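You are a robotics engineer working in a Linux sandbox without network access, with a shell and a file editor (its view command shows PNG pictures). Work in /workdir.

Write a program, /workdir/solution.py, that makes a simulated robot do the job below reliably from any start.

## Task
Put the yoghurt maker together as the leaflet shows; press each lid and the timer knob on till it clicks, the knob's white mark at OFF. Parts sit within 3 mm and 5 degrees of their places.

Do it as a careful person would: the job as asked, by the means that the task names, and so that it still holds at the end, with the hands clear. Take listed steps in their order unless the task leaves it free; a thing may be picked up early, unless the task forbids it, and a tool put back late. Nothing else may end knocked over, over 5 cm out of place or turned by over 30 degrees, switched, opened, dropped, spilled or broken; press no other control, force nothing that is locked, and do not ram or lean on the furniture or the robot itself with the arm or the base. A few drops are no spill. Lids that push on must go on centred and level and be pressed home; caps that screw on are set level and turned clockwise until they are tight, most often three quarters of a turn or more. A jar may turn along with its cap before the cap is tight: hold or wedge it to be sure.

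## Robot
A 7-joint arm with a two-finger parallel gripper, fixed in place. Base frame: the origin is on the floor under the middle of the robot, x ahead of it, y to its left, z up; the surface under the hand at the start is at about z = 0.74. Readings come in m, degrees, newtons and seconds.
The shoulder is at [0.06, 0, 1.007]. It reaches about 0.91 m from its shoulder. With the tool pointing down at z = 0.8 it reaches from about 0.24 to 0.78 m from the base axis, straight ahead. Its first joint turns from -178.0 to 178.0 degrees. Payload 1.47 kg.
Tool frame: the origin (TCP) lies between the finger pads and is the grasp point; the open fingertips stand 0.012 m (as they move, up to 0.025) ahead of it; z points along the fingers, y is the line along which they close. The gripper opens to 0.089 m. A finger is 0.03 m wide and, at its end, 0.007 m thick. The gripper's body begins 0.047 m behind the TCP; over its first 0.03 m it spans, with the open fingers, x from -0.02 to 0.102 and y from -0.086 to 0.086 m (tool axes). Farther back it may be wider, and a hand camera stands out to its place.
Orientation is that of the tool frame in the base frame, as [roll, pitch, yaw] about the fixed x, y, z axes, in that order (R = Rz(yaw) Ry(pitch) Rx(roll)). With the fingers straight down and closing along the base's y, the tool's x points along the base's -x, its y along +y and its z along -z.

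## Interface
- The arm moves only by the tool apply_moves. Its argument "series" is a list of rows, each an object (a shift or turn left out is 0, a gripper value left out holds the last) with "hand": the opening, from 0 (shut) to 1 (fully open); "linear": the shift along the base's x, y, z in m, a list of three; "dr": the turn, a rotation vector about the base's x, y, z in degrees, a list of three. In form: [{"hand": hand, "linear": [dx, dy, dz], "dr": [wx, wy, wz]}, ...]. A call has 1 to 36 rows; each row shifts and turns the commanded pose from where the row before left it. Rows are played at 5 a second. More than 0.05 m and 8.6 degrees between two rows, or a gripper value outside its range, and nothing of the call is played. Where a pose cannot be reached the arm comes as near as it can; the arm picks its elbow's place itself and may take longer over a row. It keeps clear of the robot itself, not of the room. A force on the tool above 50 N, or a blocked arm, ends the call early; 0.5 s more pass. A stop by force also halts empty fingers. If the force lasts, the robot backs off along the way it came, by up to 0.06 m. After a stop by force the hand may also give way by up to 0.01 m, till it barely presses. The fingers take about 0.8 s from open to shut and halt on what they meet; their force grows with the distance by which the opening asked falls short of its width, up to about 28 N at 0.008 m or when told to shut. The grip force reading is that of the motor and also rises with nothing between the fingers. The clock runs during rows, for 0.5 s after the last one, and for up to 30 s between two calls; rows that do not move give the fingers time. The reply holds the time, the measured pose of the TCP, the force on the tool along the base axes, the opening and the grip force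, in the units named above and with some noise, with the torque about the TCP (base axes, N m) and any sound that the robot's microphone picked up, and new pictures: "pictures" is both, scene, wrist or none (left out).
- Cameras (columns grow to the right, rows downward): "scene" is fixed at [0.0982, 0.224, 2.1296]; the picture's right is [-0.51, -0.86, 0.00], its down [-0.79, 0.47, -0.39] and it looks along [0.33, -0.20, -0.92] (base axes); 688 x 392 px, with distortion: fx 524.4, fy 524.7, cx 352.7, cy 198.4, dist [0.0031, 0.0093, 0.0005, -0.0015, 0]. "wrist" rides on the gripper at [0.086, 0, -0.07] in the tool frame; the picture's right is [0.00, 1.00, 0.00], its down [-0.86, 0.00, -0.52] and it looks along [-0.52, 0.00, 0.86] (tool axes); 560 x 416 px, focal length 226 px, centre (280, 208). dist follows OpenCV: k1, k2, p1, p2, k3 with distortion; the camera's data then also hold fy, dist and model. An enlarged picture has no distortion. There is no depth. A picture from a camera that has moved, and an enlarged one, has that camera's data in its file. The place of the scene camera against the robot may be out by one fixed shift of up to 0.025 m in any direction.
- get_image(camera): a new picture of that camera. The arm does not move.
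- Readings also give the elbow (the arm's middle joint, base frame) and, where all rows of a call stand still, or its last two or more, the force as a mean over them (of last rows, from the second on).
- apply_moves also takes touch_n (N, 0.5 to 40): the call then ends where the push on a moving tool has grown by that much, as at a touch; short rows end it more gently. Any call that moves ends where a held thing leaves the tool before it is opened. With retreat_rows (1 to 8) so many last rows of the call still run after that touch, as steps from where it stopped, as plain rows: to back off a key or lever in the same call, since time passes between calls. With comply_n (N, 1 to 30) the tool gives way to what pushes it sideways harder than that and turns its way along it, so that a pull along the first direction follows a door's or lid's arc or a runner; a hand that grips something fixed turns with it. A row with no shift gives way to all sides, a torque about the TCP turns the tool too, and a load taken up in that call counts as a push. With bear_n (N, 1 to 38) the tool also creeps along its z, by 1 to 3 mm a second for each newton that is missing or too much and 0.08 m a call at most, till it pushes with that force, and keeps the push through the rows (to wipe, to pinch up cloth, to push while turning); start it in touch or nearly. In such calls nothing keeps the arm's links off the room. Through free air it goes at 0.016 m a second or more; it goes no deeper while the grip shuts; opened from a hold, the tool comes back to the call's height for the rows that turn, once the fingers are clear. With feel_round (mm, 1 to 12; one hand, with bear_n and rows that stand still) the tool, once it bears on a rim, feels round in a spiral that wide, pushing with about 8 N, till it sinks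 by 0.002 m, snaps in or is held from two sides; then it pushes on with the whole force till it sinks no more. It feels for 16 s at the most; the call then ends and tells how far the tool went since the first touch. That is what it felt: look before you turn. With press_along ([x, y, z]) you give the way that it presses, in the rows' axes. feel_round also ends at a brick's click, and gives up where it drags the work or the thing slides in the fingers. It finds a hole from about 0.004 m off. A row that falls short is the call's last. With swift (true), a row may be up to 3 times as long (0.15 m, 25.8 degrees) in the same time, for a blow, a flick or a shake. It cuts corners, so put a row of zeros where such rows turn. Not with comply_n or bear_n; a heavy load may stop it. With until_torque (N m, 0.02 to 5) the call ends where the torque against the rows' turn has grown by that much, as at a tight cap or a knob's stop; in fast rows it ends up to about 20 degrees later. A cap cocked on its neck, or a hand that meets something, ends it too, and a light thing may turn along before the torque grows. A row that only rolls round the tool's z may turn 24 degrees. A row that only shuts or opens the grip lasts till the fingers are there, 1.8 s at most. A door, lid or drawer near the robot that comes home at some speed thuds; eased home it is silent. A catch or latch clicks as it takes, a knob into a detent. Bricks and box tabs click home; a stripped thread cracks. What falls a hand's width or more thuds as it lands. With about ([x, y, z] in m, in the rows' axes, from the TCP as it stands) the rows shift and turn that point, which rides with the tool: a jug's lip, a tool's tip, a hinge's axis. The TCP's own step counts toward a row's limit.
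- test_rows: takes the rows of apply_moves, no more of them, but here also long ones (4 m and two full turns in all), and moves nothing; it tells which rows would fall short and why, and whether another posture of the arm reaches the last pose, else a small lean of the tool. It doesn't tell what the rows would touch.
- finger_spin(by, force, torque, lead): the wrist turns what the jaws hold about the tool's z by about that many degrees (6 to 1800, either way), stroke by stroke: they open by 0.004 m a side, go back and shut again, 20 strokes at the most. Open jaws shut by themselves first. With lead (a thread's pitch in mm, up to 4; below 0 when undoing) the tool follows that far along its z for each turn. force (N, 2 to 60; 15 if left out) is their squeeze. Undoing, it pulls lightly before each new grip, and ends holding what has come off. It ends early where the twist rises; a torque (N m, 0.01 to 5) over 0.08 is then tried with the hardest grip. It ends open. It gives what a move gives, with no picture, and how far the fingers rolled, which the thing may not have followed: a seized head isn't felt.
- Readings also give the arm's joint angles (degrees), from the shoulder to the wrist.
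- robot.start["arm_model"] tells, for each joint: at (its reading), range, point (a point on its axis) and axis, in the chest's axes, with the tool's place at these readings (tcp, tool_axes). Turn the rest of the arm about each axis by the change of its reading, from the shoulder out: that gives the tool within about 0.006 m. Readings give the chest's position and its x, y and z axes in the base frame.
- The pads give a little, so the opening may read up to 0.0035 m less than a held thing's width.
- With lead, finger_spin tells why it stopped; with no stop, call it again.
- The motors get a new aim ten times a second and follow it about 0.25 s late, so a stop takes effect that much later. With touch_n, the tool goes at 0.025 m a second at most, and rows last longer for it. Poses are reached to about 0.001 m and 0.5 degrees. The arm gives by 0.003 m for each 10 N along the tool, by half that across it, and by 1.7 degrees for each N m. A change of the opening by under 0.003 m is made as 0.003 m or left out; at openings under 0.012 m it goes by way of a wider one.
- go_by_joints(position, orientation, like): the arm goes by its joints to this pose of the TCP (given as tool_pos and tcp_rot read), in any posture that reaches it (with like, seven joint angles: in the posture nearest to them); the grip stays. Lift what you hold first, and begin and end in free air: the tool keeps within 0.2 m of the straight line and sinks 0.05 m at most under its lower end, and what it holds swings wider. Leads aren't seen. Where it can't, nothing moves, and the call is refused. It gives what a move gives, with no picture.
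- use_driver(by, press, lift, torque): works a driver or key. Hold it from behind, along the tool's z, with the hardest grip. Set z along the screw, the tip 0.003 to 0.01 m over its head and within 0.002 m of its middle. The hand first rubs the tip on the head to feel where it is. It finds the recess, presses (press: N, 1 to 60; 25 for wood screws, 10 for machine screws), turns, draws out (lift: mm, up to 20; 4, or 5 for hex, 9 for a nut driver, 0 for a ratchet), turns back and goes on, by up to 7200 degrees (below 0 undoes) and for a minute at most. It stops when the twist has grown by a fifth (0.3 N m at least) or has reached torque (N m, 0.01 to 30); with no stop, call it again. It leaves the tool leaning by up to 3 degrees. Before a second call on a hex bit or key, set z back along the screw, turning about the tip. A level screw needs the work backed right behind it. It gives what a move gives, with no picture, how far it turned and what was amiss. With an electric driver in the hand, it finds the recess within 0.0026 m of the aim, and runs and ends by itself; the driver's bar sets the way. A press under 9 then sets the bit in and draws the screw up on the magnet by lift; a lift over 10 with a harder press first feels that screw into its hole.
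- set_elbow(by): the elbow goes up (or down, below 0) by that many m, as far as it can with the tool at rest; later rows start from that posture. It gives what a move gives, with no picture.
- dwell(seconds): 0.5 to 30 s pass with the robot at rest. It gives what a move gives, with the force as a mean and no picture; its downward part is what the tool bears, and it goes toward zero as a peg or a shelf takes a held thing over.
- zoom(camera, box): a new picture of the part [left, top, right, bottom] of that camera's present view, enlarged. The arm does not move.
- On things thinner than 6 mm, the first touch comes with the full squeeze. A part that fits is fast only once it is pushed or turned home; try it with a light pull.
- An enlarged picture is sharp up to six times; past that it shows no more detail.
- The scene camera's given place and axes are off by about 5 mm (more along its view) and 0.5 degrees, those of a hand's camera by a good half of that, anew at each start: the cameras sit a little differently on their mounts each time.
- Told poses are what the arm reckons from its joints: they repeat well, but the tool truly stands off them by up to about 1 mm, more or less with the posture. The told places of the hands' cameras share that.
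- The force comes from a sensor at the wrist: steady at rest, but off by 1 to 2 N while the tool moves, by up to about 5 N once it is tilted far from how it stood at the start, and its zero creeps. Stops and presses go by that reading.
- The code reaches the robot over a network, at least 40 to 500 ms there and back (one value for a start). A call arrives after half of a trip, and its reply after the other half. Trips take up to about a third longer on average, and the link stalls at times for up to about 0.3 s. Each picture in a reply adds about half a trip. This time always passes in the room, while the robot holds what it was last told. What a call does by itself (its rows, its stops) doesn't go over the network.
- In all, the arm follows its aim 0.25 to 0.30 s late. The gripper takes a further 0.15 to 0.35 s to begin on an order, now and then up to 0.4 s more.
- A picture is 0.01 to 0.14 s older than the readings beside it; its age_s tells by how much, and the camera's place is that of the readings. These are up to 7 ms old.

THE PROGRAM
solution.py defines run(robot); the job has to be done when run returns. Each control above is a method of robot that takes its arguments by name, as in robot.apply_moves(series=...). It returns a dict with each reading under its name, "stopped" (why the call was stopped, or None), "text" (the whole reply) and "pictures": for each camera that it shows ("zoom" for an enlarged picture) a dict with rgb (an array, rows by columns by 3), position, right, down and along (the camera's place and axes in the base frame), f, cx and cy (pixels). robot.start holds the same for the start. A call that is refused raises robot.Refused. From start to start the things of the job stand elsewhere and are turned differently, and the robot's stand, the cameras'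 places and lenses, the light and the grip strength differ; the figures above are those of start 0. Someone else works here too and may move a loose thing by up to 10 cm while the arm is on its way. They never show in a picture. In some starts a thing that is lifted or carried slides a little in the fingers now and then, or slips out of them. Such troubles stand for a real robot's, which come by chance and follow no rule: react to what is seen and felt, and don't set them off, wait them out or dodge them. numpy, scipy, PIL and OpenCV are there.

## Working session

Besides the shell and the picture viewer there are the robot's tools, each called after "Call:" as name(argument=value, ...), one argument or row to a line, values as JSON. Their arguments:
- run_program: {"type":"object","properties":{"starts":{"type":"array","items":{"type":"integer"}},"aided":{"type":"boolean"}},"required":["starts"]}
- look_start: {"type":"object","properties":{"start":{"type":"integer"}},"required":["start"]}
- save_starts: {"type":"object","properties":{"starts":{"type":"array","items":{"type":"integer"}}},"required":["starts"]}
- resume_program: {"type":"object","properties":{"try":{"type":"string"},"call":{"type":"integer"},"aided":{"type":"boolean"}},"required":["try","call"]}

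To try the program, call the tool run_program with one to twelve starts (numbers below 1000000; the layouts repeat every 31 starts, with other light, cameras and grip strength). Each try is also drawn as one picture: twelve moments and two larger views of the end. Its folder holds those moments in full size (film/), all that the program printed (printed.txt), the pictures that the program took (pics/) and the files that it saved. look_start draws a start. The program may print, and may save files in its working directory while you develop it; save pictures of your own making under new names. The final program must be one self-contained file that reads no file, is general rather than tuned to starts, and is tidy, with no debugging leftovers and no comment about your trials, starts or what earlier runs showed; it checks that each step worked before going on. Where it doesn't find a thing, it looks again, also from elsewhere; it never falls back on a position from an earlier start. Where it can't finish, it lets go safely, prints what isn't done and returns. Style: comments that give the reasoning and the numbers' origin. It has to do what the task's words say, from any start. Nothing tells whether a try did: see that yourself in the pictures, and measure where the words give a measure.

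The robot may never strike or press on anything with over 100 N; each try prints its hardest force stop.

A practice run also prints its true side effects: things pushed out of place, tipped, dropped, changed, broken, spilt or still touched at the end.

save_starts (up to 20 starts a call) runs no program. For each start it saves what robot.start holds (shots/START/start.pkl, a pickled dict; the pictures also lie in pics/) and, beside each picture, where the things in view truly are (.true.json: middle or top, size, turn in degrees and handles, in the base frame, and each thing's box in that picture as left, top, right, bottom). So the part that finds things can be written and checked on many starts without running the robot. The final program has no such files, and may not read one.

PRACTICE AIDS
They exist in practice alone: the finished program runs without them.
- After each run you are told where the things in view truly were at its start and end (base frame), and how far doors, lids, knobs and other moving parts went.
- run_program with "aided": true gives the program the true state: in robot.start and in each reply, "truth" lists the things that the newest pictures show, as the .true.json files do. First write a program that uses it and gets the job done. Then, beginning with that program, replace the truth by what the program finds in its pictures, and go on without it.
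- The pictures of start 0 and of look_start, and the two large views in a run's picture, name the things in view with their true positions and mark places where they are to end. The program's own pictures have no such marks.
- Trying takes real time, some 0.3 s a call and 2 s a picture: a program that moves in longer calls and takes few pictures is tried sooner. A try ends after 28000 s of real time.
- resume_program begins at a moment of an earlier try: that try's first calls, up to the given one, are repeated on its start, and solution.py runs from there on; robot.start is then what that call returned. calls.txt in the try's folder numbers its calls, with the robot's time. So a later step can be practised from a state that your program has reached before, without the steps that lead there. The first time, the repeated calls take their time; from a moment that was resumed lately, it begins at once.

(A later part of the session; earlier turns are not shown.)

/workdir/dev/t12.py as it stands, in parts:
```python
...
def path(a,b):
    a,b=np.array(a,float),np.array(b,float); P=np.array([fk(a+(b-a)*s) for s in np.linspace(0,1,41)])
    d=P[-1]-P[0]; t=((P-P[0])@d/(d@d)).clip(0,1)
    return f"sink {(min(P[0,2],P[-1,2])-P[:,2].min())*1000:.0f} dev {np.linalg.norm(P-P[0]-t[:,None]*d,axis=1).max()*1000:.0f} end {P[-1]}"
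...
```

View /workdir/v/setbacks_031.png

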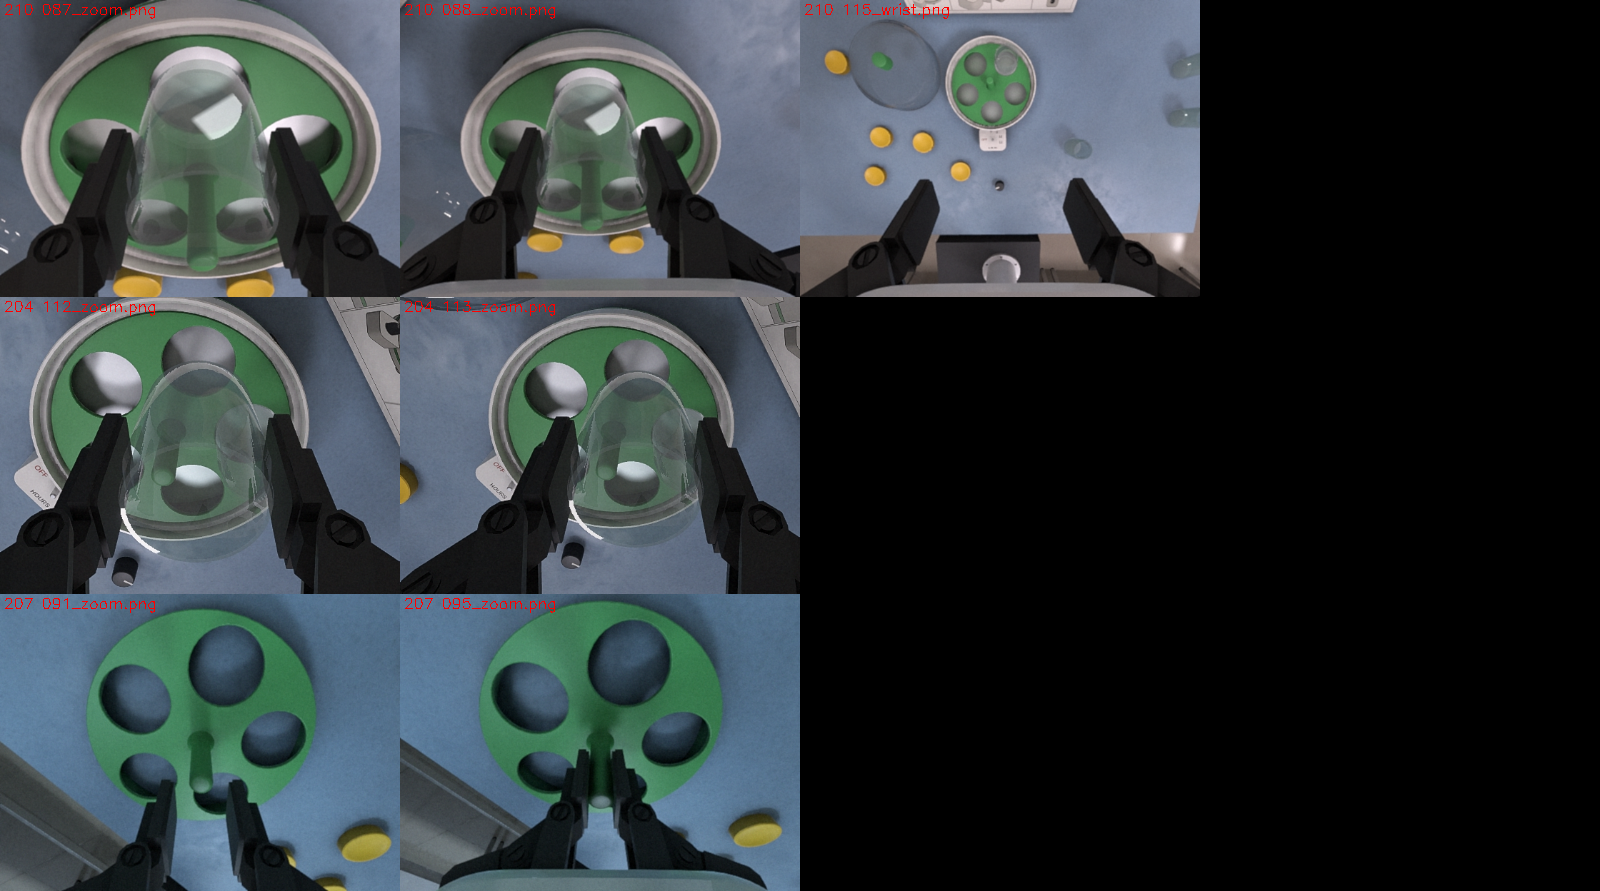

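```bash
cd /workdir && python3 - <<'EOF'
import glob,cv2,numpy as np,os
rows=[]
for s,n in ((210,88),(204,113),(207,96)):
    d=f'/workdir/runs/031_start{s}'
    calls=[int(l.split()[0]) for l in open(d+'/calls.txt') if l.split()[-1] in('zoom','get_image')]
    fs=[f for f in sorted(glob.glob(d+'/pics/*.png'),key=lambda f:int(os.path.basename(f).split('_')[0])) if int(os.path.basename(f).split('_')[0])>0]
    print(s,len(calls),len(fs))
    k=sum(c<n for c in calls); ims=[]
    for i in (k-2,k-1,k,k+1):
        im=cv2.resize(cv2.imread(fs[i]),(400,297)); cv2.putText(im,f'{s} call {calls[i]}',(3,14),0,.5,(0,0,255),1); ims.append(im)
    rows.append(np.hstack(ims))
cv2.imwrite('/workdir/v/setbacks_031b.png',np.vstack(rows))
EOF
```

```text
210 148 148
204 144 144
207 159 159
```

View /workdir/v/setbacks_031b.png

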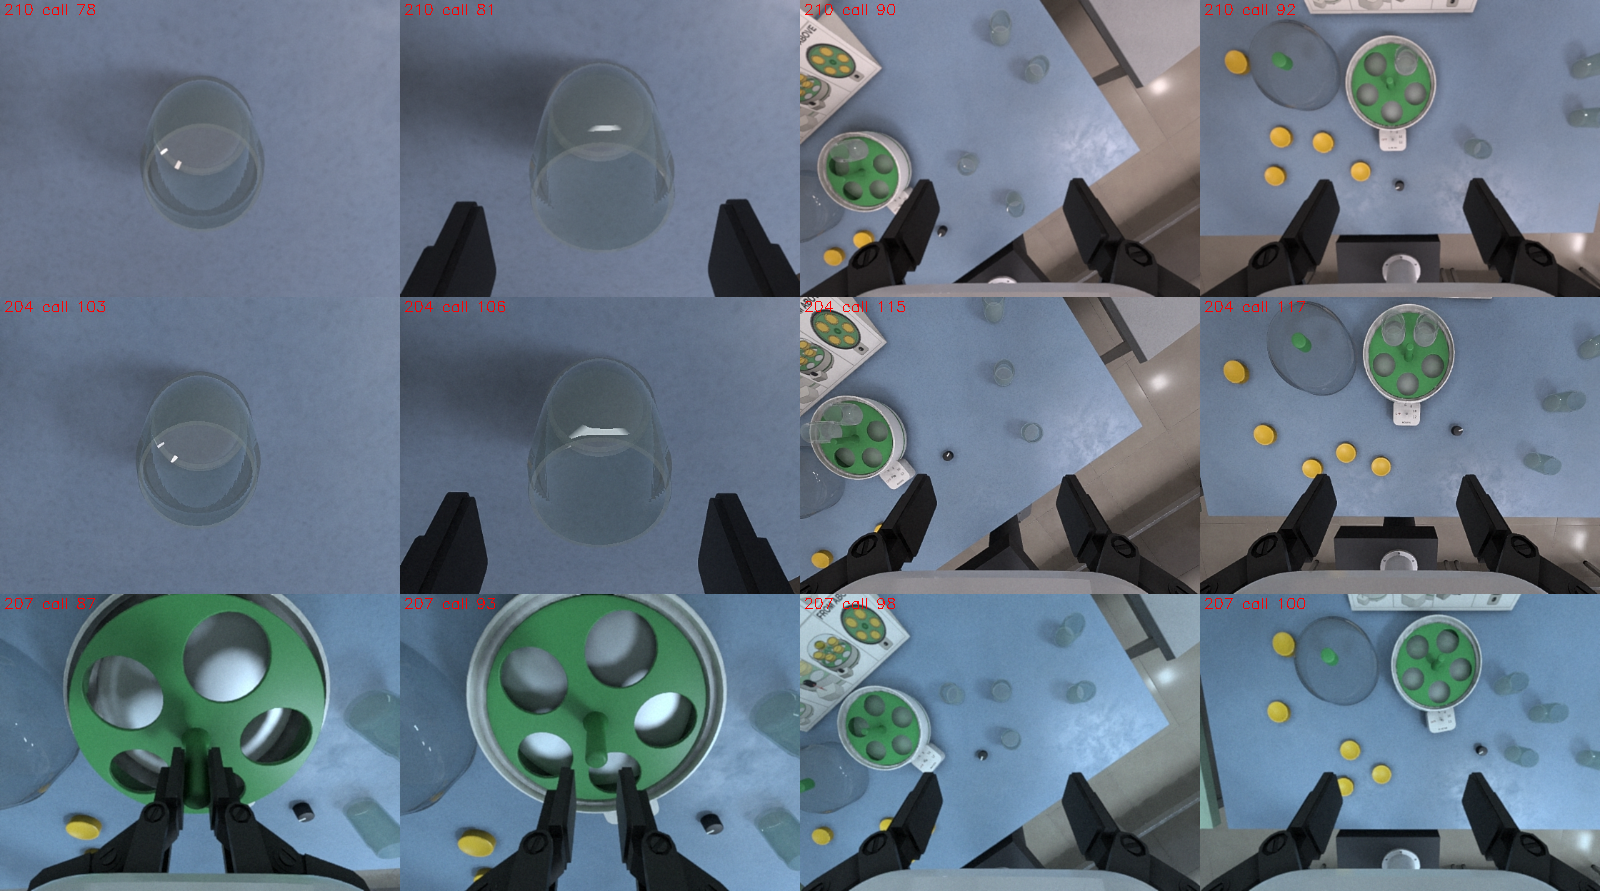

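```bash
cd /workdir && cat > solution.py <<'EOF'
def run(robot):
    print(robot.start["text"][:700])
    for _ in range(2):
        r = robot.dwell(seconds=0.5)
        print("later", r["t"], r["finger_gap"], r["grip_force"], r["wrist_force"])
    robot.get_image(camera="wrist")
EOF
```

```text
(no output)
```

Call:
resume_program(
  try="031_start210",
  call=84,
)

```text
start 210: the program ran to its end; ended at 148 s after 3 calls; force stops 0; side effects: none; picture: runs/032_start210/film.png
truly, at the start (base frame, m): yoghurt maker base middle [0.614, 0.022, 0.773], turned -89.0 degrees; green jar rack middle [0.654, -0.253, 0.78], turned -75.0 degrees; glass yoghurt jar middle [0.48, -0.212, 0.775], turned -95.0 degrees; glass yoghurt jar middle [0.356, -0.183, 0.775], turned 11.0 degrees; glass yoghurt jar middle [0.56, -0.509, 0.775], turned -74.0 degrees; glass yoghurt jar middle [0.369, -0.315, 0.775], turned -149.0 degrees; glass yoghurt jar middle [0.692, -0.495, 0.775], turned 67.0 degrees; clear dome cover middle [0.69, 0.264, 0.789], turned -90.0 degrees; yellow jar lid middle [0.408, 0.119, 0.747], turned 30.0 degrees; yellow jar lid middle [0.496, 0.223, 0.747], turned -5.0 degrees; yellow jar lid middle [0.396, 0.377, 0.747], turned 166.0 degrees; yellow jar lid middle [0.513, 0.344, 0.747], turned -153.0 degrees; yellow jar lid middle [0.714, 0.436, 0.747], turned -27.0 degrees; black timer knob middle [0.362, 0.003, 0.749], turned -70.0 degrees
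truly, at the end (base frame, m): yoghurt maker base middle [0.614, 0.022, 0.773], turned -89.0 degrees; green jar rack middle [0.641, 0.022, 0.814], turned -17.0 degrees; glass yoghurt jar middle [0.48, -0.212, 0.775], turned -95.0 degrees; glass yoghurt jar middle [0.693, -0.015, 0.809], turned 7.0 degrees; glass yoghurt jar middle [0.56, -0.509, 0.775], turned -74.0 degrees; glass yoghurt jar middle [0.305, -0.242, 0.775], turned -150.0 degrees; glass yoghurt jar middle [0.692, -0.495, 0.775], turned 67.0 degrees; clear dome cover middle [0.69, 0.264, 0.789], turned -90.0 degrees; yellow jar lid middle [0.408, 0.119, 0.747], turned 30.0 degrees; yellow jar lid middle [0.496, 0.223, 0.747], turned -5.0 degrees; yellow jar lid middle [0.396, 0.377, 0.747], turned 166.0 degrees; yellow jar lid middle [0.513, 0.344, 0.747], turned -153.0 degrees; yellow jar lid middle [0.714, 0.436, 0.747], turned -27.0 degrees; black timer knob middle [0.362, 0.003, 0.749], turned -70.0 degrees
t: 144.7
tool_pos: [0.3686, -0.3155, 0.8007]
tcp_rot: [-179.5, 0.1, -46.0]
wrist_force: [0.4, 0.3, 0.0]
mean force: [0.29, 0.14, 0.07]
moment: [-0.04, 0.06, 0.01]
finger_gap: 0.044
grip_force: 0.0
joint angles: [-11.7, 13.2, -33.8, 134.1, 13.3, 35.7, -9.7]
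elbow: [0.1609, -0.0511, 1.2821]
joints allow a turn about the tool's z of: [220.0, -170.0]
chest position: [0.0, -0.0001, 1.007]
chest axes: [[1.0, 0.0, 0.0], [0.0, 1.0, 0.0], [0.0, 0.0, 1.0]]
later 145.9 0.044 0.1 [0.3, 0.2, 0.0]
later 147.2 0.044 0.1 [0.4, 0.2, 0.1]
```

Call:
resume_program(
  try="031_start204",
  call=109,
)

```text
start 204: the program ran to its end; ended at 185 s after 3 calls; force stops 0; side effects: none; picture: runs/033_start204/film.png
truly, at the start (base frame, m): yoghurt maker base middle [0.675, -0.022, 0.773], turned -91.0 degrees; green jar rack middle [0.737, -0.262, 0.78], turned 89.0 degrees; glass yoghurt jar middle [0.411, -0.042, 0.775], turned 161.0 degrees; glass yoghurt jar middle [0.429, -0.247, 0.775], turned -109.0 degrees; glass yoghurt jar middle [0.422, -0.338, 0.775], turned 177.0 degrees; glass yoghurt jar middle [0.742, -0.512, 0.775], turned 161.0 degrees; glass yoghurt jar middle [0.6, -0.435, 0.775], turned 9.0 degrees; clear dome cover middle [0.722, 0.219, 0.789], turned -88.0 degrees; yellow jar lid middle [0.413, 0.054, 0.747], turned -94.0 degrees; yellow jar lid middle [0.454, 0.157, 0.747], turned 27.0 degrees; yellow jar lid middle [0.405, 0.262, 0.747], turned 48.0 degrees; yellow jar lid middle [0.506, 0.392, 0.747], turned -70.0 degrees; yellow jar lid middle [0.679, 0.449, 0.747], turned 40.0 degrees; black timer knob middle [0.52, -0.168, 0.749], turned 111.0 degrees
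truly, at the end (base frame, m): yoghurt maker base middle [0.675, -0.022, 0.773], turned -91.0 degrees; green jar rack middle [0.703, -0.022, 0.814], turned 125.0 degrees; glass yoghurt jar middle [0.753, -0.061, 0.809], turned 130.0 degrees; glass yoghurt jar middle [0.755, 0.014, 0.809], turned -20.0 degrees; glass yoghurt jar middle [0.432, -0.403, 0.775], turned 175.0 degrees; glass yoghurt jar middle [0.742, -0.512, 0.775], turned 161.0 degrees; glass yoghurt jar middle [0.6, -0.435, 0.775], turned 9.0 degrees; clear dome cover middle [0.722, 0.219, 0.789], turned -88.0 degrees; yellow jar lid middle [0.413, 0.054, 0.747], turned -94.0 degrees; yellow jar lid middle [0.454, 0.157, 0.747], turned 27.0 degrees; yellow jar lid middle [0.405, 0.262, 0.747], turned 48.0 degrees; yellow jar lid middle [0.506, 0.392, 0.747], turned -70.0 degrees; yellow jar lid middle [0.679, 0.449, 0.747], turned 40.0 degrees; black timer knob middle [0.52, -0.168, 0.749], turned 111.0 degrees
t: 182.5
tool_pos: [0.422, -0.3378, 0.8015]
tcp_rot: [-179.9, 0.1, -42.9]
wrist_force: [-0.1, -0.6, 0.0]
mean force: [-0.08, -0.72, 0.23]
moment: [0.1, -0.01, 0.01]
finger_gap: 0.044
grip_force: 0.1
joint angles: [-40.2, 19.0, -3.0, 122.2, 1.8, 38.9, -1.5]
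elbow: [0.1689, -0.096, 1.267]
joints allow a turn about the tool's z of: [210.0, -210.0]
chest position: [-0.0001, -0.0001, 1.0071]
chest axes: [[1.0, 0.0, 0.0], [0.0, 1.0, 0.0], [0.0, 0.0, 1.0]]
later 183.7 0.044 0.0 [-0.1, -0.7, 0.2]
later 184.9 0.044 0.0 [-0.2, -0.6, 0.2]
```

```bash
cd /workdir && cp safe/solution_031.py solution.py && md5sum solution.py && ls -t runs | head -3
```

```text
a0848c05df365cdfac55ebda95b2630a  solution.py
033_start204
032_start210
031_start210
```

```bash
cd /workdir && cmp solution.py runs/031_start211/solution.py && echo "identical to the tested build" && python3 -m py_compile solution.py && grep -nE "^(import|from) " solution.py && (grep -nE "\b(note|keep|audit|open)\(|pickle|truth|/workdir" solution.py || echo "no debug hooks or file reads") && tail -9 solution.py
```

```text
identical to the tested build
13:from contextlib import suppress
14:from dataclasses import dataclass
15:from functools import cache, cached_property
17:import cv2
18:import numpy as np
19:from scipy import ndimage
20:from scipy.spatial.transform import Rotation
no debug hooks or file reads

def run(robot):
    job = Job(robot)
    if all(job.fit_all(kind) for kind in KINDS):
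        job.check_mark()
    job.withdraw()
    job.undone += [f"{kind.count - job.count(kind)} x {kind.name} not in place"
                   for kind in KINDS if job.count(kind) < kind.count]
    print("Not done: " + "; ".join(job.undone) + "." if job.undone else "The yoghurt maker is put together.")
```

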